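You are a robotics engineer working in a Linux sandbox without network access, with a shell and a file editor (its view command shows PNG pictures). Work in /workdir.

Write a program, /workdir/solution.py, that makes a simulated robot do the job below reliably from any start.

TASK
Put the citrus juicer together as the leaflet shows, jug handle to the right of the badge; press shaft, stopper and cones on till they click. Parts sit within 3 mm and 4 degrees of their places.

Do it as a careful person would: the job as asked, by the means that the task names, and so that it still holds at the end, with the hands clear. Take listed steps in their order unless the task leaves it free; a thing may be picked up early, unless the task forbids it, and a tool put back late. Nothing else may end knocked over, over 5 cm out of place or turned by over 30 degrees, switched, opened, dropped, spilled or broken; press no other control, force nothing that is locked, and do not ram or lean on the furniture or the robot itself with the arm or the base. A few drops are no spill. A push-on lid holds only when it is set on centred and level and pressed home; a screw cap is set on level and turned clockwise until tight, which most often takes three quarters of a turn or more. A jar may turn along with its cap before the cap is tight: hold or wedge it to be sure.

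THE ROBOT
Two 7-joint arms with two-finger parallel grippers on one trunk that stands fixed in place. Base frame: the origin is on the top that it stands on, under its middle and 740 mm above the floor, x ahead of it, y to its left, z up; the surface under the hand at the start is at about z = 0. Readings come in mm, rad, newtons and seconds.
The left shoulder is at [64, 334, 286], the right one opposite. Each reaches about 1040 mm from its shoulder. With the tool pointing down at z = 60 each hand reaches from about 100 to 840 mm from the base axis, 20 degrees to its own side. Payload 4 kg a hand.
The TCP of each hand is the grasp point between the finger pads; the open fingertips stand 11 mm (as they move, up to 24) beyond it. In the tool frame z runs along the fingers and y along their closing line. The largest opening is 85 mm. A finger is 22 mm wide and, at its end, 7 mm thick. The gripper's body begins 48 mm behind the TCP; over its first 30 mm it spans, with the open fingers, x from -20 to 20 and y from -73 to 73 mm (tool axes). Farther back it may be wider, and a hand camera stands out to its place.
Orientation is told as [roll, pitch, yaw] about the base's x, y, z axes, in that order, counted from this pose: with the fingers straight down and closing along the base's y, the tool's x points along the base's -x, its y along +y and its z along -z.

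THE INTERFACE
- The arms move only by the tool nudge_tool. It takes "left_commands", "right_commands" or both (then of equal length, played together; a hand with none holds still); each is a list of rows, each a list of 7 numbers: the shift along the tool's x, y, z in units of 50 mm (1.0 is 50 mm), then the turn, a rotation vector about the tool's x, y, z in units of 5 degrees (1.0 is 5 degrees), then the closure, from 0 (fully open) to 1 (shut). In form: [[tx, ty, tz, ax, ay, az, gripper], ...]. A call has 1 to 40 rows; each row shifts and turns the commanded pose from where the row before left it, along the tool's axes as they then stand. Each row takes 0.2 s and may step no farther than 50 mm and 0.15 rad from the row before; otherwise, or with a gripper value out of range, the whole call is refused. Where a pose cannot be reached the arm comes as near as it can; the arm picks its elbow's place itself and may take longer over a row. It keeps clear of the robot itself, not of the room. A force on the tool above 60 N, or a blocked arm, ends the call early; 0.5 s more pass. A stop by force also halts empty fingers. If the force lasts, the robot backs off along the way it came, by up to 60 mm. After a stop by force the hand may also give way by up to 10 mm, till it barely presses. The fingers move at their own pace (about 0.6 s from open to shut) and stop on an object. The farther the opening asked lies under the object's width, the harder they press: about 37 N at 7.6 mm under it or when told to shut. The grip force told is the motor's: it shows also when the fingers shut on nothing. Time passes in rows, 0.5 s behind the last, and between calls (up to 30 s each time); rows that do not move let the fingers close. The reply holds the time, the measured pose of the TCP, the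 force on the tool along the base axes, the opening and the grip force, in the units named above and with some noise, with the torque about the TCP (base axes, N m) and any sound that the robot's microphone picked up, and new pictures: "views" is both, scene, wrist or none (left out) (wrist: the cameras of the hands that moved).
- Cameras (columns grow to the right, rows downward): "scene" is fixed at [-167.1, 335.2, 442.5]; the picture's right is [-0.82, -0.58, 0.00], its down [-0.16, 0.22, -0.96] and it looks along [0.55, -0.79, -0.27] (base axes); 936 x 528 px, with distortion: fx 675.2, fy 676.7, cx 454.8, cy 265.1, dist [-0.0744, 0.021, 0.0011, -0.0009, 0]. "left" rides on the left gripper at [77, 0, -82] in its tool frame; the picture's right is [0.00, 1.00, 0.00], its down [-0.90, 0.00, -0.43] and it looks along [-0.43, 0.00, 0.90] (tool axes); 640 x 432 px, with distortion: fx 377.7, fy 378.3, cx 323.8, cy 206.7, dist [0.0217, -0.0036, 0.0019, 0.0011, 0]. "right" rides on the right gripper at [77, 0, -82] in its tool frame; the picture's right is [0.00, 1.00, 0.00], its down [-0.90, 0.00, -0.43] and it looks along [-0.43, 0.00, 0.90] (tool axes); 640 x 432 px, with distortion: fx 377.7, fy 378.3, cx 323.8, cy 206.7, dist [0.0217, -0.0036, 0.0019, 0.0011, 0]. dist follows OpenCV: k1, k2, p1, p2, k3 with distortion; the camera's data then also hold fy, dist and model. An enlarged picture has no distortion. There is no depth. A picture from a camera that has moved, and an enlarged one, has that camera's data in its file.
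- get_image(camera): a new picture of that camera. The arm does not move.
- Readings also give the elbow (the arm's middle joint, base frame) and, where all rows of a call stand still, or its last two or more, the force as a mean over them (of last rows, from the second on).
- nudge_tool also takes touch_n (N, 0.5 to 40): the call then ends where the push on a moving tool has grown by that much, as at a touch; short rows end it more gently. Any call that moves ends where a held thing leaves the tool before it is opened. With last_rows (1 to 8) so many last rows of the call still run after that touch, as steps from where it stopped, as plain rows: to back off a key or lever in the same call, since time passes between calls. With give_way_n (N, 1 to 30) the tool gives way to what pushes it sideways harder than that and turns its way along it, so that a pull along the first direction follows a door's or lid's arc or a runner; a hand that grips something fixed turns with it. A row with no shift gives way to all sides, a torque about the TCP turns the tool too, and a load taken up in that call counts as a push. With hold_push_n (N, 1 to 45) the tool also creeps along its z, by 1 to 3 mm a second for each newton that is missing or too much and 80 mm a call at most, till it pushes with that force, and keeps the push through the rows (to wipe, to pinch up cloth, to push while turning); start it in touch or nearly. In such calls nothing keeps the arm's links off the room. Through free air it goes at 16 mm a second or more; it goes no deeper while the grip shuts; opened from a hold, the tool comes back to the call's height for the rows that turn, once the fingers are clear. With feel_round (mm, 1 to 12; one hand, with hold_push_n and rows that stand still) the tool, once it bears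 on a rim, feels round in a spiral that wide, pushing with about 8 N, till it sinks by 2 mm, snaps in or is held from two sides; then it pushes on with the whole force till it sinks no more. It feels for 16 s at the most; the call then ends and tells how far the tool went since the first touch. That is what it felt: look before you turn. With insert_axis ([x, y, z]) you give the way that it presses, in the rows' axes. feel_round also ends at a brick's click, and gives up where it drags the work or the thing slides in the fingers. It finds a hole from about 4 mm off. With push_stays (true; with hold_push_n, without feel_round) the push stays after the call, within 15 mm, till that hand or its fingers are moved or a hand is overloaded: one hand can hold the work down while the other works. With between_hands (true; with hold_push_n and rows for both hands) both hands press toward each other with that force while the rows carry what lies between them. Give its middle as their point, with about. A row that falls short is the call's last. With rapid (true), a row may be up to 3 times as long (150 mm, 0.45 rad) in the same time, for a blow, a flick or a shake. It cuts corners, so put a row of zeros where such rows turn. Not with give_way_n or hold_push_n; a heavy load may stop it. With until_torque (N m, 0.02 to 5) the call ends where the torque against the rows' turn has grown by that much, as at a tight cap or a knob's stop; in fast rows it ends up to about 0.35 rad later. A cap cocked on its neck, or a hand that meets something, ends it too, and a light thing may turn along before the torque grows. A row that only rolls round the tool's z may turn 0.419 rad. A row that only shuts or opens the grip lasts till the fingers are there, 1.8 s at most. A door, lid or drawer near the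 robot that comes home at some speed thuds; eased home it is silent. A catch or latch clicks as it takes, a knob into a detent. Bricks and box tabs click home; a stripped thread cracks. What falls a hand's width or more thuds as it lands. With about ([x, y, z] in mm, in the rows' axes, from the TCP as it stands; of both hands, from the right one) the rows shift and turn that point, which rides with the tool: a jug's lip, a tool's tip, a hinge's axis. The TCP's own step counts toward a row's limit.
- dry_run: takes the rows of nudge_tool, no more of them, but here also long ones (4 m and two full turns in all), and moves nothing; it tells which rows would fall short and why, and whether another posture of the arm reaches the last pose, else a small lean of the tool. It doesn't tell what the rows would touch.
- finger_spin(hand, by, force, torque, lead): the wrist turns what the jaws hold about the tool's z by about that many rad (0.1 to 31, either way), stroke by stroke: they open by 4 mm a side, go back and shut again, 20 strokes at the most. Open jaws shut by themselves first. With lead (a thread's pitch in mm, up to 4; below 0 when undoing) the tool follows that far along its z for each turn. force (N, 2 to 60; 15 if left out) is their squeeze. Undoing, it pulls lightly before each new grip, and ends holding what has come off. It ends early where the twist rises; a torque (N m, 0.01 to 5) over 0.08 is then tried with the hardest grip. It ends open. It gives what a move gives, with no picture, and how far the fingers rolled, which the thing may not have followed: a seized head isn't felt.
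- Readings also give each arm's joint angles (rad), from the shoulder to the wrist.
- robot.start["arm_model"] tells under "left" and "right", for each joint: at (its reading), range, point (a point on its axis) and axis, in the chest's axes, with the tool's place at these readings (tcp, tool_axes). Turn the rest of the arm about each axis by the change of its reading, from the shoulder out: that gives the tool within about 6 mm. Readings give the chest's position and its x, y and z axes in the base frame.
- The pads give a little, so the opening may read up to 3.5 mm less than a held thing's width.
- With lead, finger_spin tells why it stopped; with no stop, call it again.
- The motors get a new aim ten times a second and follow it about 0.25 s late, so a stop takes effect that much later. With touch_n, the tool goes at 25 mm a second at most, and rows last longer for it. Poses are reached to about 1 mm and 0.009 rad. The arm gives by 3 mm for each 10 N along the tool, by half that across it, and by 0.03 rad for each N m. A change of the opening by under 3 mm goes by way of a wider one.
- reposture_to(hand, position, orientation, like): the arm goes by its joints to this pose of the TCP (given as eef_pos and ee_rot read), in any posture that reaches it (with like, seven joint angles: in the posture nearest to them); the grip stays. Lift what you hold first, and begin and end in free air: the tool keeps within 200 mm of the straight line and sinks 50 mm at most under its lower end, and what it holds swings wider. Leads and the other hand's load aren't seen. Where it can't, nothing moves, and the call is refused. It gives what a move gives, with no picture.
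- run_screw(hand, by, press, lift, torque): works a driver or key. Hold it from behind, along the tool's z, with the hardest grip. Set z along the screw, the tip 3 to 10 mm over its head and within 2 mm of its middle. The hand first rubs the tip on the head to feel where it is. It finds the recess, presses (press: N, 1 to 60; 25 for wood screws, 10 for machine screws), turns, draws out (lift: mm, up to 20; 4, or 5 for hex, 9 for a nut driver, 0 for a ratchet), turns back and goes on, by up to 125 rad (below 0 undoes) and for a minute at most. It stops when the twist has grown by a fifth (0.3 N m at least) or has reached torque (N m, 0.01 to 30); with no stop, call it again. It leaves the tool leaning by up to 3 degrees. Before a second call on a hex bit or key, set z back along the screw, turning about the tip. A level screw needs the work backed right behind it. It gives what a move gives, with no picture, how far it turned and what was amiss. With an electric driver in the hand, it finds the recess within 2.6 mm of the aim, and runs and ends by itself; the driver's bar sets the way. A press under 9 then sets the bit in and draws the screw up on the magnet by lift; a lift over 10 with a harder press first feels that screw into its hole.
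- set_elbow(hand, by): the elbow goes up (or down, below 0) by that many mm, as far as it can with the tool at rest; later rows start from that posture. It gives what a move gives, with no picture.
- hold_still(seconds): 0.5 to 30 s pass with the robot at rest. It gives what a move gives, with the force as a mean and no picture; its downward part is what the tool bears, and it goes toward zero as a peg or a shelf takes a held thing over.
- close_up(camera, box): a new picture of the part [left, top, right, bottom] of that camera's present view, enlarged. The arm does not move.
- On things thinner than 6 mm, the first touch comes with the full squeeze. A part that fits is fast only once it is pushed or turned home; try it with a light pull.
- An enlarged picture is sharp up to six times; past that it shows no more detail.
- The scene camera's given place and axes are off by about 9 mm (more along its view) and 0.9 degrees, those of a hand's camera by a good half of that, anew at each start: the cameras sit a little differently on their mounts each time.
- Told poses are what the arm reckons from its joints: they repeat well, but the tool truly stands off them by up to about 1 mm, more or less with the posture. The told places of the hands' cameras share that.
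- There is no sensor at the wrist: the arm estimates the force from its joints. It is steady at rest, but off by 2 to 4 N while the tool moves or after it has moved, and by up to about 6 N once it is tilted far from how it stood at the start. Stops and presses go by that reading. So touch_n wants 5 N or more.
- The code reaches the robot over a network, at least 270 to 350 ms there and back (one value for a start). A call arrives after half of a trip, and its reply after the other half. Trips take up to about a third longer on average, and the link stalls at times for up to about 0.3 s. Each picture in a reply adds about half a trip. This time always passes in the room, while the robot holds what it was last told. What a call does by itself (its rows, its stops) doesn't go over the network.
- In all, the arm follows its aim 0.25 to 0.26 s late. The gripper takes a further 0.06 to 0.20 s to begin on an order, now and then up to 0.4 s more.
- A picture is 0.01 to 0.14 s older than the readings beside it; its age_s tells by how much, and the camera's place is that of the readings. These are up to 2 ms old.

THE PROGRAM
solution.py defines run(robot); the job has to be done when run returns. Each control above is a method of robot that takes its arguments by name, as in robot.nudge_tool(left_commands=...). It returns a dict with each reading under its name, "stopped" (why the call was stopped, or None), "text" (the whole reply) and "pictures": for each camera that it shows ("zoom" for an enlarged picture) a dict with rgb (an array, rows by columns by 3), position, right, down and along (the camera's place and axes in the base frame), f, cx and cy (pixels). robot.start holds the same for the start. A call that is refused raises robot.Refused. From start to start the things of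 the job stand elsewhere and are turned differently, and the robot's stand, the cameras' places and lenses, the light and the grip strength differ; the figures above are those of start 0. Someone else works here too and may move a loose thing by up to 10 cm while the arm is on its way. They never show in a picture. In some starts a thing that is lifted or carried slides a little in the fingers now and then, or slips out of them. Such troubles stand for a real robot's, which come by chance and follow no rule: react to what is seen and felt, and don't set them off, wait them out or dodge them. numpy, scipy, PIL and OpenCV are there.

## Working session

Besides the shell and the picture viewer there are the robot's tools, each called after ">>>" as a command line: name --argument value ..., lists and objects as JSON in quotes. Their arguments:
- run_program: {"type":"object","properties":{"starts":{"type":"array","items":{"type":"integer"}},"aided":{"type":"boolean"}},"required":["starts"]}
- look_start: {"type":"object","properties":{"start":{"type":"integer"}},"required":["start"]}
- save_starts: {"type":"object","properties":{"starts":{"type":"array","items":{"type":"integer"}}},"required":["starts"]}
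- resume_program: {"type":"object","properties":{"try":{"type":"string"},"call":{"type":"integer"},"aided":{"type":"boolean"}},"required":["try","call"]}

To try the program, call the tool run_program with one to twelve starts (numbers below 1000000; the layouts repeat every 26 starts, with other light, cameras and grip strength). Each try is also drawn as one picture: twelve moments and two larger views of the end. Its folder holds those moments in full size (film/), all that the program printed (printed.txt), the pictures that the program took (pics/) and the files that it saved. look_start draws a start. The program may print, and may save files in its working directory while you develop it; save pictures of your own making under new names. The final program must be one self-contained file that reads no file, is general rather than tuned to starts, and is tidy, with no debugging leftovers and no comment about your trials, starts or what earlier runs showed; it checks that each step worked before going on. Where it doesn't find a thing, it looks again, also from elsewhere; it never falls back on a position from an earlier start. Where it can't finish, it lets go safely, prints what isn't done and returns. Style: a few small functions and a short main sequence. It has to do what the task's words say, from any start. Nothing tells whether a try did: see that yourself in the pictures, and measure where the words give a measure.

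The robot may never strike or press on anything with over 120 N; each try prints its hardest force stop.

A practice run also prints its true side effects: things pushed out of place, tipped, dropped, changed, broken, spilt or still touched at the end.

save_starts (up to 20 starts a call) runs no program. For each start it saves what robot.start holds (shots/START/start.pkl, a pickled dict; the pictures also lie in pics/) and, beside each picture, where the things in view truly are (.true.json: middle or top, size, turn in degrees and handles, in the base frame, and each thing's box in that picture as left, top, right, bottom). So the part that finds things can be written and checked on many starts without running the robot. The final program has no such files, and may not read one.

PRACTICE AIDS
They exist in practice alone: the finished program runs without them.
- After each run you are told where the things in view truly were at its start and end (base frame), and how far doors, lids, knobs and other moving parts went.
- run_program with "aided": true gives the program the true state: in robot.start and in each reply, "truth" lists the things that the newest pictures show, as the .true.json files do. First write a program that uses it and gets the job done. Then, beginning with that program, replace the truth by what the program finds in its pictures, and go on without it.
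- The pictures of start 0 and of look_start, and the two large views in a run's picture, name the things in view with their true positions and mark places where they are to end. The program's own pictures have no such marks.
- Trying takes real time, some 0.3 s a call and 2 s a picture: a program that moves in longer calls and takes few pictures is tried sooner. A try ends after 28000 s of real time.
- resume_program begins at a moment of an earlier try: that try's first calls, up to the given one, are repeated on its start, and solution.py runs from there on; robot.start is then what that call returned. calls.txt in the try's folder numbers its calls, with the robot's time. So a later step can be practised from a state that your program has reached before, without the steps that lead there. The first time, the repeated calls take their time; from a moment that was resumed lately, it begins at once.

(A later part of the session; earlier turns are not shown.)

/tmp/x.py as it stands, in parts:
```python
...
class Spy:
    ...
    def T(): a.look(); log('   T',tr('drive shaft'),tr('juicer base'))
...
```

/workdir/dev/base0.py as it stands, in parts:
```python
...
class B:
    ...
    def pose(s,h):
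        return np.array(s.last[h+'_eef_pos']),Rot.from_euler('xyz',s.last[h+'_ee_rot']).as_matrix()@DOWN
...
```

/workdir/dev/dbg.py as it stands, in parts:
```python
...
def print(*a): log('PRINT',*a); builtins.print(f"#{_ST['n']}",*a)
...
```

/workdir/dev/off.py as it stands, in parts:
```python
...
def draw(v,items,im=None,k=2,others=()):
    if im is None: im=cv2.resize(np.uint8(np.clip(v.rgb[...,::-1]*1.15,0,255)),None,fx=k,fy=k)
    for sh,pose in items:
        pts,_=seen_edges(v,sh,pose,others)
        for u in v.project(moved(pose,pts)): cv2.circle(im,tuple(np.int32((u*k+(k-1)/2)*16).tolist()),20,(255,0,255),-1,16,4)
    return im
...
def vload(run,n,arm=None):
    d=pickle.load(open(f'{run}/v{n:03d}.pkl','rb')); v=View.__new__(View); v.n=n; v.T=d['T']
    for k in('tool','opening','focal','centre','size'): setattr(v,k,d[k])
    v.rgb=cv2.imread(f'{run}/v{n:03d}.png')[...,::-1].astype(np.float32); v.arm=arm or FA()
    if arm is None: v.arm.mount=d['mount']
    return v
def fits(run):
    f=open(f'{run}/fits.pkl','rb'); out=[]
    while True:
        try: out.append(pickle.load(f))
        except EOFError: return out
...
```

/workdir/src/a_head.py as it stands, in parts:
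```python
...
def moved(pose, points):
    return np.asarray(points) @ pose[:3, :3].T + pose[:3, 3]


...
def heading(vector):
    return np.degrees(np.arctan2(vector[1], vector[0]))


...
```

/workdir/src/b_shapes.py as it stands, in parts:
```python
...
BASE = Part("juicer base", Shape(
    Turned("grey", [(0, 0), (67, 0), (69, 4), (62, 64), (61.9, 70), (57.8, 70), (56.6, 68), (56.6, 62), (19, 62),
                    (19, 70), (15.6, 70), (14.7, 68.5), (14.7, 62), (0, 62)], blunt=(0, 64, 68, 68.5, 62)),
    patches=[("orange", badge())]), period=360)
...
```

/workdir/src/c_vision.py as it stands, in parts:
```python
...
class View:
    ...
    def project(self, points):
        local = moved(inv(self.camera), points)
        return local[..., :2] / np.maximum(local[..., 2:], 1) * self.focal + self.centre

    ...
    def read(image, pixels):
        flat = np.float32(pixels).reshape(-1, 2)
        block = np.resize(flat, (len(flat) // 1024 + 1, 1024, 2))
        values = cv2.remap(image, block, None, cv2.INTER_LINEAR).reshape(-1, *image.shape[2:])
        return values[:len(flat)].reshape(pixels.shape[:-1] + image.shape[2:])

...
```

```bash
cd /workdir && cat dev/dbg.py dev/lg.sh dev/mk.sh dev/ed.py; ls runs | tail -8; ls runs/020*
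```

```text
# ---- development wrappers (not part of the final program)
import pickle, time, sys, builtins, traceback
np.set_printoptions(suppress=True,precision=1,linewidth=220)
TR={}; _LOG=[]; _ST={'n':0,'depth':0}; _F=[]
def log(*a):
    if not _F: _F.append(open('log.txt','w'))
    builtins.print(' '*_ST['depth'],*a,file=_F[0],flush=True)
def print(*a): log('PRINT',*a); builtins.print(f"#{_ST['n']}",*a)
class Spy:
    def __init__(s,r):
        s._r=r; s.start=dict(r.start); s.Refused=r.Refused; s._t(r.start)
        if 'right' not in s.start['pictures']: s.start['pictures']={c:r.get_image(camera=c)['pictures'][c] for c in('left','right')}
    def _t(s,rep):
        for t in rep.get('truth') or []:
            o=TR.get(t['name']); TR[t['name']]=t
            if o and t['name'] not in('wooden leg','thumb nut') and t['name']!=_ST.get('held') and (norm(np.subtract(o['centre'],t['centre']))>4 or abs(o['tilt']-t['tilt'])>5): log('TRUTH moved',t['name'],o['centre'],o['yaw'],'->',t['centre'],t['yaw'],t['tilt'])
            if t['name']==_ST.get('held') and _ST.get('open'): _ST['held']=None
    def __getattr__(s,k):
        f=getattr(s._r,k)
        def g(**a):
            _ST['n']+=1
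            try: rep=f(**a)
            except s.Refused as e: log('REFUSED',k,e); raise
            s._t(rep)
            h=a.get('hand') or ('left' if 'left_commands' in a else 'right' if 'right_commands' in a else None)
            if h and h+'_eef_pos' in rep:
                if h+'_commands' in a:
                    _ST['open']=a[h+'_commands'][-1][6]<1
                    if not _ST['open']: _ST['held']=_ST.get('part')
                opt={x:y for x,y in a.items() if x not in('left_commands','right_commands','hand','position','orientation','like')}
                extra=[l for l in rep['text'].split('\n') if not l.startswith(('time','left_','right_','chest','left joints','right joints'))]
                if 'like' in a and np.abs(np.subtract(a['like'],rep[h+'_joint angles'])).max()>.3: extra.append(f"POSTURE {np.round(a['like'],2).tolist()} {rep[h+'_joint angles']}")
                if 'pop' in rep['text'] or 'thud' in rep['text']: print([e for e in extra if 'heard' in e],_ST.get('part'))
                log(f"#{_ST['n']} t{rep['time']:.0f} {k[:3]} {h[0]}",rep[h+'_eef_pos'],np.degrees(rep[h+'_ee_rot']),'F',rep[h+'_ft_force'],'w',rep[h+'_width'],rep[h+'_gripper_force'],opt or '',[e.replace('the force on the tool changed by as much as was asked; the commanded pose now lies on the row\'s line, as far along as the tool got','TOUCH') for e in extra] or '')
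            return rep
        return g
def tr(name):
    t=TR.get(name); return t and (t['centre'],t['yaw'],t['tilt'],t.get('foot_top_z'))
def err(name,pose):
    t=TR.get(name); p=next((p for p in STEPS if p.name==name),BASE)
    if t: return f"{moved(pose,(5.7*(p is JUG),0,p.shape.top/2))-t['centre']}"+(f" y{wrapped(heading(pose[:,0])-t['yaw'],p.period):.1f}" if p.period else '')+f" t{lean_of(pose):.1f}/{t['tilt']}"
def ps(p): return f'{p[:3,3]} {turn_of(p)}'
def shape_name(sh):
    return next((p.name for p in STEPS if sh in(p.shape,p.shape.core)),'juicer base')
_vinit=View.__init__
def _v(self,picture,arm):
    _vinit(self,picture,arm); self.n=_ST['n']
    d={k:x for k,x in self.__dict__.items() if k in('tool','opening','focal','centre','size')}
    pickle.dump(dict(d,mount=arm.mount,side=arm.side,T=dict(TR),wide='dist' in picture),open(f'v{self.n:03d}.pkl','wb'))
    cv2.imwrite(f'v{self.n:03d}.png',np.uint8(np.round(self.rgb[...,::-1])))
View.__init__=_v
def _wrap(name,show=None,owner=None):
    f=getattr(owner,name) if owner else globals().get(name)
    if f is None: return
    def g(*a,**k):
        if not show:
            log('>',name,*[x.name if isinstance(x,Part) else x.side for x in a if isinstance(x,(Part,Arm))]); _ST['depth']+=1
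            if name=='add_part': _ST['part']=a[1].name
        t=time.process_time()
        try: r=f(*a,**k)
        finally:
            if not show: _ST['depth']-=1
        if show: log(name,show(r,*a,**k),'(%.1fs)'%(time.process_time()-t))
        return r
    if owner: setattr(owner,name,g)
    else: globals()[name]=g
def _fit(r,view,shape,pose,frame,spread,others=()):
    pickle.dump((view.n,shape_name(shape),len(shape.solids),pose,r[0],frame,spread,view.arm.mount),open('fits.pkl','ab'))
    return f'v{view.n} {shape_name(shape)} {r[0][:3,3]} d {ps(inv(pose)@r[0])} sup {r[1]:.2f} e {edge_match(view,shape,r[0],np.zeros((1,3)),others)[0]:.2f} before {err(shape_name(shape),pose)} after {err(shape_name(shape),r[0])}'
_wrap('fit',_fit)
def _search(r,views,shape,pose,*a):
    t=TR.get(shape_name(shape))
    return f'v{views[-1].n} {shape_name(shape)} '+' | '.join(f"{p[:2,3]} {s:.2f} err {norm(p[:2,3]-t['centre'][:2]) if t else -1:.0f}" for p,s in sorted(r,key=lambda x:-x[1])[:2])
_wrap('search',_search)
_wrap('facing',lambda r,views,part,*a:f'{heading(r[0][:,0]):.1f} {r[1]:.2f} T {tr(part.name)}')
_wrap('fit_mount',lambda r,arm,shape,s:f'{arm.side} {shape_name(shape)} {len(s)} views res {r:.2f} {(inv(MOUNT)@arm.mount)[:3,3]} {turn_of(inv(MOUNT)@arm.mount).round(2).tolist()}')
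_wrap('find_leaflet',lambda r,*a:f"{ps(r[0]@shift(96.5))} {r[1]:.2f} T {tr('juicer leaflet')}")
_wrap('plan',lambda r,b,p:f"{r[0].side} tilt {180-lean_of(r[1]):.0f} r {r[0].distance(b.places[p]):.0f} stopover {None if r[2] is None else r[2][:2,3]}")
_wrap('note_table',lambda r,b,*a:f'{b.front} {b.back} {b.right}',Bench)
_wrap('choose_home',lambda r,b,a:f'{a.side} {a.bearing(a.home):.0f}',Bench)
for _n in 'add_part hunt calibrate find_badge pick check_hold set_down insert look_at_juicer sight_seat press_home release recover'.split(): _wrap(_n)
_run=run
def run(robot):
    t=time.process_time()
    try: _run(Spy(robot))
    except Exception as e: log(traceback.format_exc()); print('CRASH',repr(e))
    log('cpu %.0f'%(time.process_time()-t))
    b=TR.get('juicer base')
    if b:
        B=shift(*b['centre'][:2])@turn(z=b['yaw']); bad=[]
        for p in STEPS:
            t=TR.get(p.name)
            if not t: continue
            d=moved(inv(B),t['centre'])-p.seat-(5.7*(p is JUG),0,p.shape.top/2); y=wrapped(t['yaw']-b['yaw'],p.period) if p.period else 0
            log('END',p.name,d,y,t['tilt'])
            if norm(d)>2.5 or abs(y)>2 or t['tilt']>2: bad.append(p.name.split()[-1]+f' {norm(d):.1f} {y:.0f} {t["tilt"]}')
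        print('BAD' if bad else 'ALL GOOD',bad[:2])
#!/bin/bash
# lg.sh run from-regex [lines]
sed -n "/$2/,\$p" /workdir/runs/$1/log.txt | grep -v -e 'wooden leg' -e 'thumb nut' | head -${3:-40} | sed 's/  */ /g; s/\[ /[/g; s/ \]/]/g; s/ t0.0\/0//g; s/ ([0-9.]*s)$//; s/ before .* after/ err/; s/stopped in row//; s/(right hand)//;s/(left hand)//' | cut -c1-200
#!/bin/bash
# builds solution.py from src + the given development files
cd /workdir; cat src/[a-y]_*.py "$@" > solution.py; python -m py_compile solution.py
def sub(f,*pairs):
    s=open(f).read()
    for a,b in pairs:
        assert a in s,(f,a)
        s=s.replace(a,b)
    open(f,'w').write(s)
def cut(f,a,b,new):
    s=open(f).read(); i=s.index(a); j=s.index(b,i) if b else len(s); open(f,'w').write(s[:i]+new+s[j:])
015_start1
016_start11
017_start11
018_start11
019_start11
020_start1
020_start11
020_start6
runs/020_start1:
calls.txt
film
film.png
fits.pkl
log.txt
pics
printed.txt
solution.py
v002.pkl
v002.png
v004.pkl
v004.png
v006.pkl
v006.png
v008.pkl
v008.png
v010.pkl
v010.png
v012.pkl
v012.png
v014.pkl
v014.png
v016.pkl
v016.png
v018.pkl
v018.png
v020.pkl
v020.png
v023.pkl
v023.png
v025.pkl
v025.png
v027.pkl
v027.png
v029.pkl
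v029.png
v031.pkl
v031.png
v033.pkl
v033.png
v035.pkl
v035.png
v037.pkl
v037.png
v038.pkl
v038.png
v040.pkl
v040.png
v041.pkl
v041.png
v043.pkl
v043.png
v044.pkl
v044.png
v047.pkl
v047.png
v050.pkl
v050.png
v053.pkl
v053.png
v059.pkl
v059.png
v060.pkl
v060.png
v062.pkl
v062.png
v063.pkl
v063.png
v065.pkl
v065.png
v067.pkl
v067.png
v068.pkl
v068.png
v071.pkl
v071.png
v074.pkl
v074.png
v079.pkl
v079.png
v084.pkl
v084.png

runs/020_start11:
calls.txt
film
film.png
fits.pkl
log.txt
pics
printed.txt
solution.py
v002.pkl
v002.png
v004.pkl
v004.png
v006.pkl
v006.png
v008.pkl
v008.png
v010.pkl
v010.png
v012.pkl
v012.png
v014.pkl
v014.png
v016.pkl
v016.png
v018.pkl
v018.png
v020.pkl
v020.png
v023.pkl
v023.png
v025.pkl
v025.png
v027.pkl
v027.png
v029.pkl
v029.png
v031.pkl
v031.png
v033.pkl
v033.png
v035.pkl
v035.png
v037.pkl
v037.png
v038.pkl
v038.png
v040.pkl
v040.png
v041.pkl
v041.png
v043.pkl
v043.png
v047.pkl
v047.png
v048.pkl
v048.png
v050.pkl
v050.png
v051.pkl
v051.png
v054.pkl
v054.png
v057.pkl
v057.png
v061.pkl
v061.png
v067.pkl
v067.png
v068.pkl
v068.png
v070.pkl
v070.png
v071.pkl
v071.png
v073.pkl
v073.png
v074.pkl
v074.png
v077.pkl
v077.png
v080.pkl
v080.png
v084.pkl
v084.png
v093.pkl
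v093.png
v094.pkl
v094.png
v096.pkl
v096.png
v097.pkl
v097.png
v101.pkl
v101.png
v102.pkl
v102.png
v105.pkl
v105.png
v108.pkl
v108.png
v113.pkl
v113.png
v119.pkl
v119.png
v120.pkl
v120.png
v122.pkl
v122.png
v123.pkl
v123.png
v125.pkl
v125.png
v129.pkl
v129.png
v130.pkl
v130.png
v132.pkl
v132.png
v133.pkl
v133.png
v136.pkl
v136.png
v139.pkl
v139.png
v144.pkl
v144.png
v152.pkl
v152.png
v153.pkl
v153.png
v155.pkl
v155.png
v156.pkl
v156.png
v158.pkl
v158.png
v162.pkl
v162.png
v163.pkl
v163.png
v165.pkl
v165.png
v166.pkl
v166.png
v169.pkl
v169.png
v172.pkl
v172.png
v176.pkl
v176.png
v183.pkl
v183.png
v184.pkl
v184.png
v186.pkl
v186.png
v187.pkl
v187.png
v190.pkl
v190.png
v191.pkl
v191.png
v194.pkl
v194.png
v197.pkl
v197.png
v201.pkl
v201.png
v208.pkl
v208.png
v209.pkl
v209.png
v211.pkl
v211.png
v212.pkl
v212.png
v214.pkl
v214.png
v218.pkl
v218.png
v219.pkl
v219.png
v221.pkl
v221.png
v222.pkl
v222.png
v225.pkl
v225.png
v228.pkl
v228.png
v231.pkl
v231.png
v238.pkl
v238.png
v239.pkl
v239.png
v241.pkl
v241.png
v242.pkl
v242.png
v244.pkl
v244.png
v245.pkl
v245.png
v248.pkl
v248.png
v251.pkl
v251.png
v255.pkl
v255.png
v262.pkl
v262.png
v263.pkl
v263.png
v265.pkl
v265.png
v266.pkl
v266.png
v268.pkl
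v268.png
v269.pkl
v269.png
v272.pkl
v272.png
v275.pkl
v275.png
v279.pkl
v279.png
v287.pkl
v287.png
v288.pkl
v288.png

runs/020_start6:
calls.txt
film
film.png
fits.pkl
log.txt
pics
printed.txt
solution.py
v002.pkl
v002.png
v004.pkl
v004.png
v006.pkl
v006.png
v008.pkl
v008.png
v010.pkl
v010.png
v012.pkl
v012.png
v014.pkl
v014.png
v016.pkl
v016.png
v018.pkl
v018.png
v020.pkl
v020.png
v023.pkl
v023.png
v025.pkl
v025.png
v027.pkl
v027.png
v029.pkl
v029.png
v031.pkl
v031.png
v033.pkl
v033.png
v035.pkl
v035.png
v037.pkl
v037.png
v038.pkl
v038.png
v040.pkl
v040.png
v041.pkl
v041.png
v043.pkl
v043.png
v044.pkl
v044.png
v047.pkl
v047.png
v050.pkl
v050.png
v054.pkl
v054.png
v060.pkl
v060.png
v061.pkl
v061.png
v063.pkl
v063.png
v064.pkl
v064.png
v066.pkl
v066.png
v067.pkl
v067.png
v070.pkl
v070.png
v073.pkl
v073.png
v078.pkl
v078.png
v087.pkl
v087.png
v088.pkl
v088.png
v090.pkl
v090.png
v091.pkl
v091.png
v093.pkl
v093.png
v094.pkl
v094.png
v097.pkl
v097.png
v100.pkl
v100.png
v103.pkl
v103.png
v109.pkl
v109.png
v110.pkl
v110.png
v112.pkl
v112.png
v113.pkl
v113.png
v115.pkl
v115.png
v116.pkl
v116.png
v119.pkl
v119.png
v122.pkl
v122.png
v127.pkl
v127.png
v135.pkl
v135.png
v136.pkl
v136.png
v138.pkl
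v138.png
v139.pkl
v139.png
v141.pkl
v141.png
v142.pkl
v142.png
v145.pkl
v145.png
v148.pkl
v148.png
v153.pkl
v153.png
v160.pkl
v160.png
v161.pkl
v161.png
v163.pkl
v163.png
v164.pkl
v164.png
v167.pkl
v167.png
v168.pkl
v168.png
v171.pkl
v171.png
v174.pkl
v174.png
v178.pkl
v178.png
v185.pkl
v185.png
v186.pkl
v186.png
v188.pkl
v188.png
v189.pkl
v189.png
v191.pkl
v191.png
v192.pkl
v192.png
v195.pkl
v195.png
v198.pkl
v198.png
v202.pkl
v202.png
v209.pkl
v209.png
v210.pkl
v210.png
v212.pkl
v212.png
v213.pkl
v213.png
v215.pkl
v215.png
v216.pkl
v216.png
v219.pkl
v219.png
v222.pkl
v222.png
v226.pkl
v226.png
v233.pkl
v233.png
v234.pkl
v234.png
v236.pkl
v236.png
v237.pkl
v237.png
v239.pkl
v239.png
v240.pkl
v240.png
v243.pkl
v243.png
v246.pkl
v246.png
v250.pkl
v250.png
v258.pkl
v258.png
v259.pkl
v259.png
```

```bash
cd /workdir && dev/lg.sh 020_start1 'find_badge' 110
```

```text
 > find_badge
 #36 t104 rep r [194.1, -154.4, 209.7] [0.1 -0.3 -9.] F [0.5, -1.2, 0.1] w 85.2 0.0 
 facing -107.4 0.75 T ([273.0, -177.0, 35.0], -115.0, 0, [0.0, 70.0])
 fit v38 juicer base [272. -176.2 0.] d [0.5 -0.1 0.] [0. 0. -0.] sup 0.78 e 0.85 err [-1. 0.8 0.] y7.6
 fit v38 juicer base [272. -176.1 0.] d [-0. -0. 0.] [0. 0. -0.6] sup 0.79 e 0.90 err [-1. 0.9 0.] y-0.6
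 > add_part drive shaft
 plan right tilt 0 r 591 stopover None
 > sight_seat drive shaft right
 #39 t107 rep r [272.6, -176.2, 185.9] [0.1 0. -30.2] F [1.7, 0.2, -0.9] w 85.2 0.1 
 fit v40 juicer base [272.6 -175.6 0.] d [-0.4 -0.4 0.] [0. 0. 0.] sup 0.86 e 0.86 err [-0.4 1.4 0.] y-0.6
 fit v41 juicer base [272.8 -175.8 0.] d [0.1 0.2 0.] [0. 0. 0.] sup 0.88 e 0.74 err [-0.2 1.2 0.] y-0.6
 > pick drive shaft right
 #42 t113 rep r [306.4, 207.9, 257.8] [0. -0.2 -64.4] F [0.2, 0.8, -1.7] w 85.2 0.0 
 search v43 drive shaft [303. 212.] 0.81 err 2
 fit v44 drive shaft [303.2 212.4 0.] d [0.2 0.4 0.] [0. 0. 0.] sup 0.99 e 0.78 err [-1.8 1.4 0.]
 #45 t116 nud r [306.5, 207.6, 258.0] [0. -0.1 -64.4] F [0.8, 0.6, -1.0] w 24.0 0.0 
 #46 t121 nud r [303.5, 211.9, 142.9] [-0.1 -0.2 -64.5] F [0.5, 1.1, 2.6] w 24.0 0.1 {'touch_n': 10} 
 fit v47 drive shaft [303.2 211.4 0.] d [0. -0.2 0.] [0. 0. 0.] sup 0.97 e 0.81 err [-1.8 0.4 0.]
 #48 t126 nud r [304.6, 210.6, 98.4] [0. -0.1 -64.5] F [-1.5, 0.9, 0.8] w 24.0 0.1 {'touch_n': 8} 
 #49 t128 nud r [304.6, 210.5, 98.6] [0. -0.1 -64.5] F [-1.6, 1.0, 1.8] w 11.5 39.6 
 fit v50 drive shaft [304. 211.2 0.] d [0.1 -0.3 0.] [0. 0. 0.] sup 0.93 e 0.74 err [-1. 0.2 0.]
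 fit v50 drive shaft [303.3 212.3 -0.3] d [-0.7 1.1 -0.3] [0.7 0.5 -0.] sup 0.99 e 0.79 err [-1.2 0.6 -0.3] t0.9/0
 #51 t130 nud r [304.3, 210.1, 138.1] [0. -0.1 -64.5] F [0.0, 0.2, -3.1] w 11.5 39.8 
 > insert right
 #52 t134 rep r [273.5, -176.2, 186.8] [-0.4 -0.1 -30.1] F [1.8, 1.5, 1.2] w 11.5 39.6 
 > check_hold right
 fit v53 drive shaft [271.6 -175.8 87.6] d [-0.3 0.9 -0.6] [0.7 0.5 -0.] sup 0.96 e 0.80 err [-0.5 0.1 -0.4] t0.9/0
 #54 t142 nud r [273.6, -176.6, 160.8] [0. -0.1 -30.] F [0.2, -1.9, -0.7] w 11.5 40.2 {'touch_n': 7} ['heard: snap', ' 31 : TOUCH']
 > release right
 #55 t144 nud r [273.6, -176.6, 160.7] [-0.1 -0.1 -30.] F [-1.6, 0.3, -0.3] w 24.5 0.0 
 #56 t146 nud r [273.5, -175.7, 206.5] [0. -0.1 -30.] F [2.9, 0.6, -0.3] w 24.5 0.0 
 #57 t148 nud r [273.6, -175.6, 206.1] [-0.1 -0.1 -30.] F [1.8, 0.3, 0.7] w 85.2 0.2 
 > look_at_juicer right
 #58 t150 rep r [286.8, -181.9, 274.0] [0.2 0.1 -24.1] F [-1.0, -1.1, -1.9] w 85.2 0.1 
 fit v60 juicer base [272.3 -175.6 0.] d [0.1 -0.3 0.] [0. 0. 0.] sup 0.88 e 0.84 err [-0.7 1.4 0.] y-0.6
 fit v60 drive shaft [272.1 -175.4 60.8] d [-0.3 0.7 -1.2] [0.6 0.2 0.] sup 0.97 e 0.85 err [-0.5 1.2 -1.2] t0.6/0
 > add_part juice jug
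 plan right tilt 12 r 202 stopover None
 > sight_seat juice jug right
 #61 t166 rep r [273.5, -173.0, 249.6] [-0.2 11.9 69.2] F [1.1, -0.3, -1.0] w 85.2 0.1 
 fit v62 juicer base [272.3 -175.6 0.] d [0.6 0.4 0.] [0. 0. 0.] sup 0.94 e 0.86 err [-0.7 1.4 0.] y-0.6
 fit v63 drive shaft [272.4 -175.5 62.] d [-0.1 0.1 0.] [0. 0. 0.] sup 0.96 e 0.81 err [-0.6 1.5 0.]
 > pick juice jug right
 #64 t184 rep r [222.5, -493.8, 222.4] [-0.1 12.2 -79.5] F [0.2, 0.2, -0.9] w 85.2 0.0 
 search v65 juice jug [217.5 -458.5] 0.31 err 5 | [243. -524.5] 0.01 err 75
 > hunt juice jug
 #66 t187 rep r [182.7, -401.7, 355.3] [0.1 -0.3 -59.3] F [1.5, 1.0, -2.0] w 85.2 0.0 
 search v67 juice jug [217.5 -460.] 0.62 err 6 | [406.5 -377.5] 0.29 err 204
 facing 97.3 1.00 T ([217.0, -454.0, 35.0], 96.0, 0, [0.0, 70.0])
 fit v68 juice jug [217.9 -458.5 0.] d [0.8 0.2 0.] [0. 0. 0.] sup 0.88 e 0.69 err [0.2 1.1 0.] y1.3
 fit v68 juice jug [218. -458.5 0.] d [-0. -0. 0.] [0. 0. 0.7] sup 0.95 e 0.71 err [0.4 1.1 0.] y-0.2
 #69 t191 nud r [182.9, -401.9, 355.1] [0.1 -0.1 -59.3] F [0.4, 0.9, -1.5] w 32.8 0.2 
 #70 t202 nud r [219.7, -469.7, 109.7] [0.1 12.2 -79.1] F [1.6, 1.3, -0.2] w 32.8 0.1 {'touch_n': 10} 
 fit v71 juice jug [217.9 -460. 0.] d [0.1 0. 0.] [0. 0. 0.] sup 0.91 e 0.69 err [0.4 -0.3 0.] y-0.2
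 fit v71 juice jug [217.9 -459.9 0.] d [0. -0. 0.] [0. 0. -0.1] sup 0.90 e 0.69 err [0.4 -0.3 0.] y-0.3
 #72 t207 nud r [218.4, -462.1, 65.5] [0.1 12.2 -79.1] F [-0.8, 0.2, -1.9] w 32.8 0.1 {'touch_n': 8} 
 #73 t208 nud r [218.4, -462.1, 65.7] [0.1 12.1 -79.1] F [-0.3, 0.1, -1.5] w 20.8 40.3 
 fit v74 juice jug [218. -459.8 0.] d [0.1 -0. 0.] [0. 0. 0.] sup 0.94 e 0.44 err [0.4 -0.2 0.] y-0.3
 fit v74 juice jug [218. -459.8 0.] d [-0. -0. 0.] [0. 0. 0.] sup 0.94 e 0.44 err [0.4 -0.2 0.] y-0.3
 fit v74 juice jug [218.1 -460.3 0.4] d [-0.5 -0.1 0.4] [-0.1 0.4 -0.] sup 0.99 e 0.44 err [0.5 -0.4 0.4] y-0.3 t0.5/0
 #75 t211 nud r [218.7, -462.3, 105.5] [0.1 12.1 -79.1] F [-0.7, -0.9, -1.6] w 20.8 39.4 
 > insert right
 #76 t215 rep r [218.4, -462.9, 270.3] [-0.3 11.9 -79.5] F [0.7, 0.4, -3.4] w 20.8 39.3 
 #77 t231 rep r [273.4, -173.3, 270.0] [0.1 12.4 69.9] F [-0.2, -1.5, -4.9] w 20.8 39.4 
 #78 t232 rep r [273.2, -173.5, 249.7] [0.1 12.4 69.9] F [1.6, 0.9, -1.6] w 20.8 39.2 
 > check_hold right
 fit v79 juice jug [273.4 -173.4 184.9] d [-2.7 -0.1 0.9] [-0.2 2.2 -0.1] sup 0.92 e 0.43 err [0.5 2.3 0.7] y-0.5 t2.0/0
 #80 t241 nud r [272.8, -173.6, 215.4] [0.1 12.5 69.9] F [1.5, -1.6, 1.7] w 20.8 39.8 {'touch_n': 7} 
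 #81 t249 nud r [273.3, -173.2, 182.3] [0.1 12.5 69.8] F [-1.1, -1.0, -1.1] w 20.8 39.7 {'touch_n': 7} 
 PRINT ['heard: pop'] juice jug
 #82 t257 nud r [273.5, -172.9, 149.2] [0.1 12.5 69.8] F [0.0, -0.1, -0.7] w 20.8 39.6 {'touch_n': 7} ['heard: pop']
 PRINT the juice jug does not go home
 Traceback (most recent call last):
 File "solution.py", line 1160, in run
 try: _run(Spy(robot))
 ~~~~^^^^^^^^^^^^
 File "solution.py", line 1073, in run
 add_part(bench, part)
 ~~~~~~~~^^^^^^^^^^^^^
 File "solution.py", line 1135, in g
 try: r=f(*a,**k)
 ~^^^^^^^^
 File "solution.py", line 1054, in add_part
 insert(bench, arm, seat)
 ~~~~~~^^^^^^^^^^^^^^^^^^
 File "solution.py", line 1135, in g
 try: r=f(*a,**k)
 ~^^^^^^^^
 File "solution.py", line 1034, in insert
 raise Setback(f"the {part.name} does not go home")
<run_path>.Setback: the juice jug does not go home

 PRINT CRASH Setback('the juice jug does not go home')
 cpu 22
 END drive shaft [0. 0. 0.] 0 0
 END juice jug [-0.8 -1. 22.] 0.0 0
 END spout stopper [-234.5 62.2 -116.] 0 0
 END fine juice sieve [-168.8 -104.1 -118.5] 0 0
 END pulp strainer [-414.9 9.5 -126.9] 0 0
 END pulp wiper [-74.4 143. -130.] 32.0 0
 END small reamer cone [-196.6 73.8 -146.8] 0 0
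 END large reamer cone [236.5 337.6 -149.] 0 0
 END dust cover [111.5 234.1 -154.5] 0 0
 PRINT BAD ['jug 22.0 0 0', 'stopper 268.9 0 0']
```

```bash
cd /workdir && dev/lg.sh 020_start6 'find_badge' 5; dev/lg.sh 020_start6 'add_part juice jug' 72; grep END runs/020_start6/log.txt
```

```text
 > find_badge
 #36 t127 rep r [234.5, -368.0, 209.3] [-0.1 0. 8.4] F [1.6, 1.2, 0.4] w 85.2 0.1 
 facing -86.5 0.72 T ([316.0, -367.0, 35.0], -87.0, 0, [0.0, 70.0])
 fit v38 juicer base [316.2 -366.4 0.] d [0.1 -0.3 0.] [0. 0. 0.] sup 0.83 e 0.85 err [0.2 0.6 0.] y0.5
 fit v38 juicer base [316.2 -366.4 0.] d [-0. -0. 0.] [0. 0. -1.1] sup 0.83 e 0.85 err [0.2 0.6 0.] y-1.3
 > add_part juice jug
 plan right tilt 0 r 298 stopover None
 > sight_seat juice jug right
 #62 t185 rep r [316.6, -366.0, 247.4] [0.2 -0.2 -131.1] F [1.1, 0.6, 1.0] w 85.2 0.1 
 fit v63 juicer base [316.3 -365.9 0.] d [-0.2 0. 0.] [0. 0. 0.] sup 0.88 e 0.83 err [0.3 1.1 0.] y-1.3
 fit v64 drive shaft [316. -366.3 62.] d [0.4 -0.3 0.] [0. 0. 0.] sup 0.96 e 0.82 err [0. 0.7 0.]
 > pick juice jug right
 #65 t198 rep r [256.5, -554.6, 224.1] [0.2 -0.2 -28.9] F [2.1, -0.9, -0.5] w 85.2 0.1 
 search v66 juice jug [256.5 -556.] 0.61 err 6 | [399. -568.] 0.08 err 138
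 facing 14.2 1.00 T ([262.0, -554.0, 35.0], 12.0, 0, [0.0, 70.0])
 fit v67 juice jug [256.2 -555.7 0.] d [-0.2 0.4 0.] [0. 0. 0.] sup 0.81 e 0.61 err [-0.3 -0.3 0.] y2.2
 fit v67 juice jug [256.2 -555.7 0.] d [-0. -0. 0.] [0. 0. 0.6] sup 0.94 e 0.71 err [-0.2 -0.5 0.] y-0.2
 #68 t202 nud r [256.6, -554.6, 224.2] [0.2 -0.2 -28.9] F [2.3, -1.0, -0.3] w 33.1 0.0 
 #69 t208 nud r [256.5, -554.4, 109.1] [0.2 -0.1 -30.4] F [1.0, 1.5, -0.4] w 33.1 0.0 {'touch_n': 10} 
 fit v70 juice jug [255.8 -555.4 0.] d [0.4 0.2 0.] [0. 0. 0.] sup 0.93 e 0.74 err [-0.6 -0.3 0.] y-0.2
 fit v70 juice jug [255.8 -555.4 0.] d [-0. 0. 0.] [0. 0. 0.1] sup 0.93 e 0.74 err [-0.6 -0.2 0.] y-0.1
 #71 t213 nud r [256.2, -554.0, 63.9] [0.2 -0.1 -30.4] F [2.1, 0.0, 0.6] w 33.1 0.1 {'touch_n': 8} 
 #72 t214 nud r [256.1, -554.0, 64.0] [0.2 -0.1 -30.4] F [1.8, 0.2, 0.9] w 20.9 36.7 
 fit v73 juice jug [256.6 -553.9 0.] d [0.1 0.1 0.] [0. 0. -0.] sup 0.89 e 0.65 err [0.2 0.3 0.] y-0.1
 fit v73 juice jug [256.6 -554. 0.] d [-0. -0.1 0.] [0. 0. -0.3] sup 0.93 e 0.65 err [0.1 0.2 0.] y-0.4
 fit v73 juice jug [256.5 -554.1 -0.] d [-0.1 -0.2 -0.] [-0.2 0.1 0.] sup 0.93 e 0.63 err [0.1 0.2 -0.] y-0.4 t0.2/0
 #74 t217 nud r [256.7, -555.0, 103.9] [0.2 -0.1 -30.4] F [2.8, 0.5, 0.0] w 20.9 37.7 
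 > insert right
 #75 t221 rep r [255.6, -555.6, 270.0] [0.3 0.1 -30.4] F [1.9, 0.7, -0.8] w 20.9 37.3 
 #76 t233 rep r [316.1, -366.3, 270.0] [0.3 0. -130.5] F [-0.1, 0.3, -0.6] w 20.9 37.0 
 #77 t234 rep r [316.3, -366.1, 247.8] [0.3 0. -130.5] F [0.2, 1.0, 0.3] w 20.9 36.6 
 > check_hold right
 fit v78 juice jug [316.4 -366.4 183.3] d [0. -0.1 -0.5] [-0. -0.1 -0.] sup 0.90 e 0.62 err [0.5 0.9 -0.7] y-0.5 t0.2/0
 #79 t243 nud r [316.0, -365.8, 214.3] [0.3 0. -130.5] F [1.0, 0.4, -0.9] w 20.9 36.7 {'touch_n': 7} 
 #80 t251 nud r [316.0, -365.9, 182.5] [0.3 0. -130.5] F [0.6, 0.7, 0.1] w 20.9 36.1 {'touch_n': 7} 
 #81 t259 nud r [316.3, -366.1, 149.8] [0.3 0. -130.5] F [-0.3, 0.2, 0.4] w 20.9 36.8 {'touch_n': 7} 
 #82 t266 nud r [316.9, -366.5, 125.9] [0.1 0. -130.5] F [1.5, -0.4, 0.7] w 20.9 36.7 {'touch_n': 7} [' 31 : TOUCH']
 > release right
 #83 t268 nud r [316.3, -367.1, 126.0] [0.2 0. -130.5] F [1.6, 0.0, 0.0] w 33.1 0.1 
 #84 t270 nud r [315.9, -366.2, 171.2] [0.2 0. -130.6] F [1.1, -0.9, 0.1] w 33.1 0.0 
 #85 t271 nud r [315.9, -366.2, 171.0] [0.2 0. -130.6] F [1.1, -1.0, 0.0] w 85.2 0.0 
 > look_at_juicer right
 #86 t274 rep r [306.5, -378.1, 273.7] [0.3 0.2 -128.2] F [0.7, -0.4, 0.5] w 85.2 0.0 
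 fit v88 juicer base [316.5 -367.1 0.] d [-0.3 0.3 0.] [0. 0. 0.] sup 0.81 e 0.73 err [0.5 -0.1 0.] y-1.3
 fit v88 juice jug [317.1 -366.7 62.3] d [0.5 1. 0.3] [0.5 0.3 -0.3] sup 0.96 e 0.72 err [-0.1 0.4 0.2] y0.4 t0.6/0
 > add_part spout stopper
 plan right tilt 0 r 617 stopover None
 > sight_seat spout stopper right
 #89 t278 rep r [314.1, -289.4, 174.7] [0.1 -0.1 -104.4] F [0.3, 0.7, 0.1] w 85.2 0.0 
 fit v90 juicer base [316.5 -367. 0.] d [0.7 -0.1 0.] [0. 0. 0.] sup 0.85 e 0.66 err [0.5 -0. 0.] y-1.3
 fit v91 juice jug [316.7 -366.9 62.] d [-0.1 0.2 0.] [0. 0. 0.] sup 0.93 e 0.35 err [-0.1 0.4 0.] y0.7
 > pick spout stopper right
 #92 t284 rep r [525.1, -736.2, 175.4] [-0.2 0.1 149.] F [0.7, 1.6, 2.0] w 85.2 0.0 
 search v93 spout stopper [525. -737.5] 0.79 err 2
 fit v94 spout stopper [525. -739.3 0.] d [0. -0.3 0.] [0. 0. 0.] sup 1.00 e 0.77 err [0. 0.7 0.]
 #95 t287 nud r [525.2, -735.9, 175.5] [-0.2 0.1 149.1] F [0.6, 1.4, 1.9] w 34.3 0.0 
 #96 t292 nud r [526.1, -739.3, 60.8] [-0.2 0. 149.1] F [1.2, 1.3, 0.9] w 34.3 0.1 {'touch_n': 10} 
 fit v97 spout stopper [525. -739.6 0.] d [-0. -0.3 0.] [0. 0. 0.] sup 0.98 e 0.83 err [-0. 0.4 0.]
 #98 t296 nud r [525.5, -740.0, 32.6] [-0.2 0.1 149.] F [2.1, 1.7, 1.2] w 34.3 0.1 {'touch_n': 8} 
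 #99 t298 nud r [525.5, -739.7, 32.6] [-0.2 0.1 149.1] F [1.9, 1.6, 1.5] w 22.1 36.5 
 fit v100 spout stopper [524.7 -739.5 0.] d [-0.3 0.1 0.] [0. 0. 0.] sup 0.98 e 0.66 err [-0.3 0.5 0.] t0.0/1
 fit v100 spout stopper [524.3 -738.7 -1.1] d [-0.4 0.7 -1.1] [1.2 -0.7 -0.] sup 1.00 e 0.66 err [-0.8 1. -1.1] t1.3/1
 #101 t300 nud r [525.9, -738.7, 72.9] [-0.2 0.1 149.1] F [1.7, -0.3, 0.6] w 22.1 36.2 
 > insert right
 #102 t304 rep r [314.5, -289.1, 174.2] [-0.3 0.1 -104.3] F [-0.2, -0.9, 0.8] w 21.1 36.3 
 > check_hold right
 fit v103 spout stopper [314. -290.5 140.9] d [-0.5 0.7 -0.7] [1. -0.1 -0.] sup 0.98 e 0.67 err [0.2 -0.5 -0.1] t0.9/1
 #104 t312 nud r [314.7, -289.0, 148.6] [-0.2 0.1 -104.4] F [-0.8, 0.9, 1.1] w 21.1 37.0 {'touch_n': 7} ['heard: snap', ' 32 : TOUCH']
 > release right
 #105 t314 nud r [314.7, -289.0, 148.5] [-0.3 0.1 -104.4] F [-0.3, 0.6, 0.2] w 34.1 0.1 
 #106 t315 nud r [314.2, -289.1, 176.7] [-0.2 0.1 -104.4] F [0.4, 1.0, 0.3] w 34.1 0.1 
 #107 t317 nud r [314.2, -289.1, 176.2] [-0.3 0.1 -104.4] F [0.4, 0.9, 0.5] w 85.2 0.0 
 > look_at_juicer right
 #108 t320 rep r [311.5, -381.6, 274.4] [0.1 0.3 -108.1] F [1.3, 0.2, 0.8] w 85.2 0.1 
 fit v110 juicer base [316.4 -366.7 0.] d [-0.3 -0.1 0.] [0. 0. 0.] sup 0.93 e 0.76 err [0.4 0.3 0.] y-1.3
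 fit v110 spout stopper [314.7 -289.7 115.9] d [0.2 -0.3 -0.1] [-0.3 0.1 0.] sup 0.96 e 0.45 err [0.6 0.3 -0.1] t0.3/0
 > add_part fine juice sieve
 END drive shaft [-1.   0.1  0. ] 0 0
 END juice jug [0.3 0.7 0. ] -2.0 0
 END spout stopper [0.1 3.  0. ] 0 0
 END fine juice sieve [0.1 1.  0.5] 0 0
 END pulp strainer [0.  0.  0.1] 0 0
 END pulp wiper [-1.   0.1  0. ] -2.0 0
 END small reamer cone [-1.   0.1  0.2] 0 0
 END large reamer cone [-1.   0.1  1. ] 0 0
 END dust cover [ 0.1  1.  -0.5] 0 0
```

```bash
cd /workdir && cat dev/off.py dev/mont.py; for r in runs/01[5-9]* runs/020*; do echo $r; grep -A5 'find_badge' $r/log.txt | grep 'fit ' | tail -1 | sed 's/.*after//'; done
```

```text
import glob,pickle,time,sys,os
for _f in sorted(glob.glob('/workdir/src/[a-y]_*.py')): exec(compile(open(_f).read(),_f,'exec'))
np.set_printoptions(suppress=True,precision=2,linewidth=200)
class FA:
    def __init__(s): s.mount=MOUNT
def mkview(p,L,h,arm=None):
    a=arm or FA(); T=np.eye(4); T[:3,:3]=Rotation.from_euler('xyz',L[h+'_ee_rot']).as_matrix(); T=shift(*L[h+'_eef_pos'])@T@DOWN
    a.pose=T;a.opening=L[h+'_width']; return View(p,a)
def survey(f):
    out,T=pickle.load(open(f,'rb')); A={'left':FA(),'right':FA()}
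    return [mkview(p,L,h,A[h]) for h,p,L in out],T
def draw(v,items,im=None,k=2,others=()):
    if im is None: im=cv2.resize(np.uint8(np.clip(v.rgb[...,::-1]*1.15,0,255)),None,fx=k,fy=k)
    for sh,pose in items:
        pts,_=seen_edges(v,sh,pose,others)
        for u in v.project(moved(pose,pts)): cv2.circle(im,tuple(np.int32((u*k+(k-1)/2)*16).tolist()),20,(255,0,255),-1,16,4)
    return im
def load(f,arm=None):
    d=pickle.load(open(f,'rb')); v=View.__new__(View)
    for k in('tool','opening','focal','centre','size'): setattr(v,k,d[k])
    v.rgb=d['rgb'].astype(np.float32); v.arm=arm or FA()
    if arm is None: v.arm.mount=d['mount']
    return v,d
_m=np.load('/workdir/dev/m1.npy'); MT1=MOUNT@shift(*_m[:3])@turn(*np.degrees(_m[3:]/200))
def old(f):
    p=pickle.load(open(f,'rb')); a=FA(); a.mount=MT1
    return mkview(p,p['last'],'right',a),p
def vload(run,n,arm=None):
    d=pickle.load(open(f'{run}/v{n:03d}.pkl','rb')); v=View.__new__(View); v.n=n; v.T=d['T']
    for k in('tool','opening','focal','centre','size'): setattr(v,k,d[k])
    v.rgb=cv2.imread(f'{run}/v{n:03d}.png')[...,::-1].astype(np.float32); v.arm=arm or FA()
    if arm is None: v.arm.mount=d['mount']
    return v
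def fits(run):
    f=open(f'{run}/fits.pkl','rb'); out=[]
    while True:
        try: out.append(pickle.load(f))
        except EOFError: return out
PARTS={p.name:p for p in [BASE]+STEPS}
import cv2,numpy as np,sys
# usage: mont.py cols width [r] files...
cols=int(sys.argv[1]);w=int(sys.argv[2]);fs=sys.argv[3:]
rot=fs[0]=='r'
if rot: fs=fs[1:]
T=[]
for f in fs:
    a=cv2.imread(f)
    if rot:a=a[::-1,::-1]
    h=int(w*432/640)
    s=min(w/a.shape[1],h/a.shape[0])
    a=cv2.resize(a,None,fx=s,fy=s,interpolation=cv2.INTER_AREA if s<1 else cv2.INTER_CUBIC)[:h,:w]
    t=np.zeros((h,w,3),np.uint8);t[:a.shape[0],:a.shape[1]]=a
    cv2.putText(t,f[-34:-4],(2,12),0,.4,(0,255,255));T.append(t)
while len(T)%cols:T.append(T[0]*0)
cv2.imwrite('/workdir/dev/v.png',np.vstack([np.hstack(T[i:i+cols]) for i in range(0,len(T),cols)]))
runs/015_start1
runs/016_start11
runs/017_start11
runs/018_start11
runs/019_start11
runs/020_start1
 [-1.   0.9  0. ] y-0.6 t0.0/0 (0.1s)
runs/020_start11
 [-0.2  0.6  0. ] y1.0 t0.0/0 (0.1s)
runs/020_start6
 [0.2 0.6 0. ] y-1.3 t0.0/0 (0.1s)
```

```bash
cd /workdir && cat > /tmp/a.py <<'E'
exec(open('/workdir/dev/off.py').read())
ims=[]
for r in('020_start6','020_start11'):
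    run='runs/'+r
    F=[f for f in fits(run) if f[0]==38][-1]
    v=vload(run,38); k=1
    a=draw(v,[],k=k); b=draw(v,[(BASE.shape,F[4])],k=k)
    print(a.shape)
    s=560/a.shape[1]
    ims.append(np.vstack([cv2.resize(x,(560,520),interpolation=cv2.INTER_AREA) for x in(a,b)]))
cv2.imwrite('dev/v.png',np.hstack(ims))
E
python /tmp/a.py
```

```text
(435, 640, 3)
(435, 640, 3)
```

View /workdir/dev/v.png

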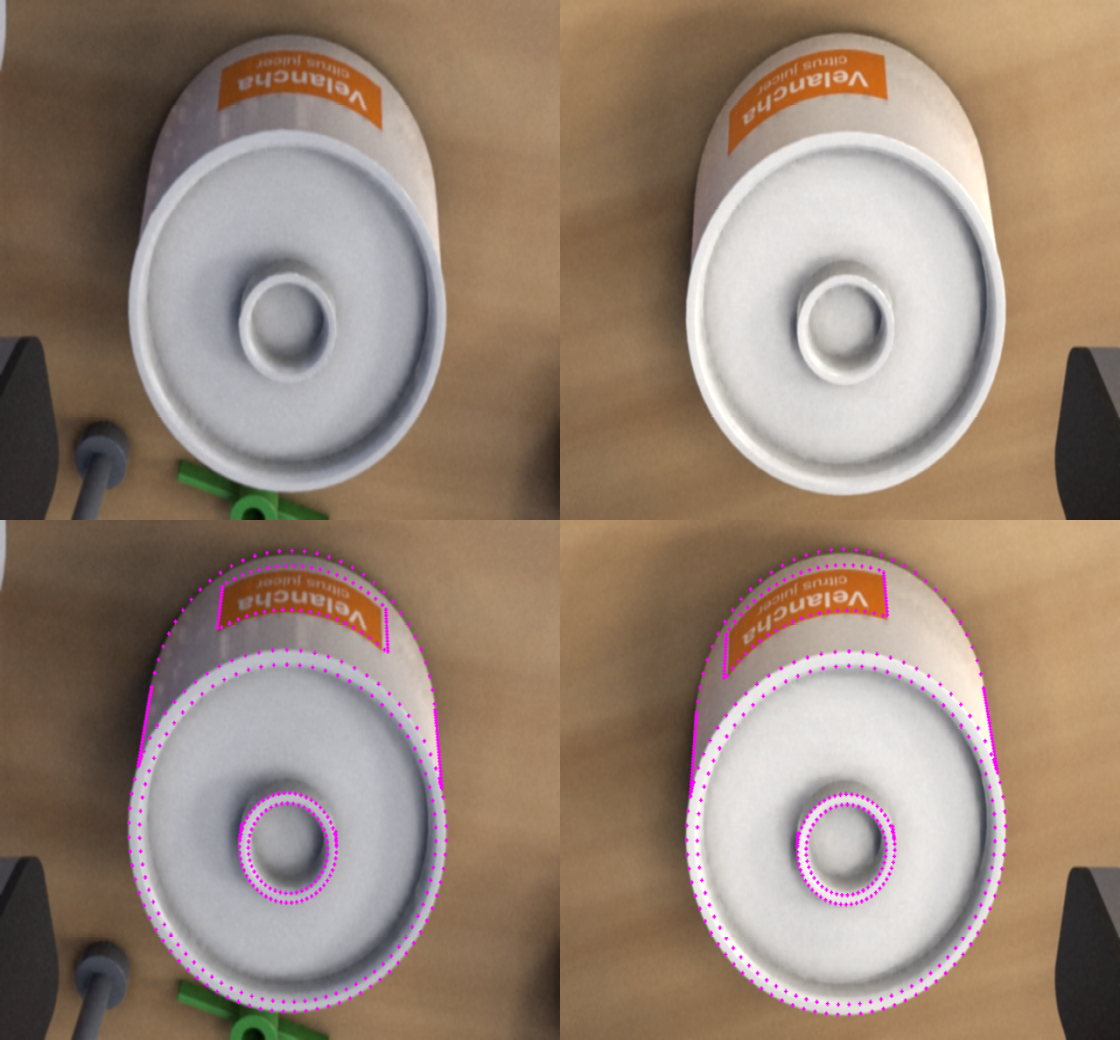

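```bash
cd /workdir && cat > /tmp/a.py <<'E'
exec(open('/workdir/dev/off.py').read())
for r in('020_start6','020_start11','020_start1'):
    run='runs/'+r
    F=[f for f in fits(run) if f[0]==38][-1]
    v=vload(run,38); pose=F[4]; T=v.T['juicer base']
    for r0 in (69.9,69.2):
        A,Z=np.meshgrid(np.arange(-45,45,.1),np.arange(5,62,.2))
        R=r0-0.115*Z
        P=np.dstack([R*np.sin(np.radians(A)),-R*np.cos(np.radians(A)),Z])
        c=v.read(v.rgb,v.project(moved(pose,P)))
        o=(c[...,0]-c[...,2])/(c.sum(2)); o=(c[...,0]-c[...,2])
        pa=np.percentile(o[(Z[:,0]>24)&(Z[:,0]<44)],80,axis=0); pz=np.percentile(o[:,np.abs(A[0])<25],85,axis=1)
        ga=np.gradient(cv2.GaussianBlur(pa[None],(0,0),3)[0]); gz=np.gradient(cv2.GaussianBlur(pz[None],(0,0),2)[0])
        a0,a1=A[0][ga.argmax()],A[0][ga.argmin()]
        print(r,r0,'half',(a1-a0)/2,'yaw err',heading(pose[:,0])+(a0+a1)/2-T['yaw'],'z',Z[:,0][gz.argmax()],Z[:,0][gz.argmin()])
E
python /tmp/a.py
```

```text
020_start6 69.9 half 29.700000000000422 yaw err -0.030686448516064502 z 21.000000000000014 49.00000000000004
020_start6 69.2 half 30.15000000000043 yaw err -0.08068644851607587 z 19.400000000000013 47.400000000000034
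020_start11 69.9 half 29.950000000000426 yaw err 0.09990575380088274 z 20.400000000000013 48.80000000000004
020_start11 69.2 half 30.500000000000433 yaw err 0.34990575380089695 z 19.000000000000014 47.400000000000034
020_start1 69.9 half 30.050000000000427 yaw err 0.39159356437156134 z 19.80000000000001 48.60000000000004
020_start1 69.2 half 30.450000000000433 yaw err 0.1915935643715585 z 18.00000000000001 47.000000000000036
```

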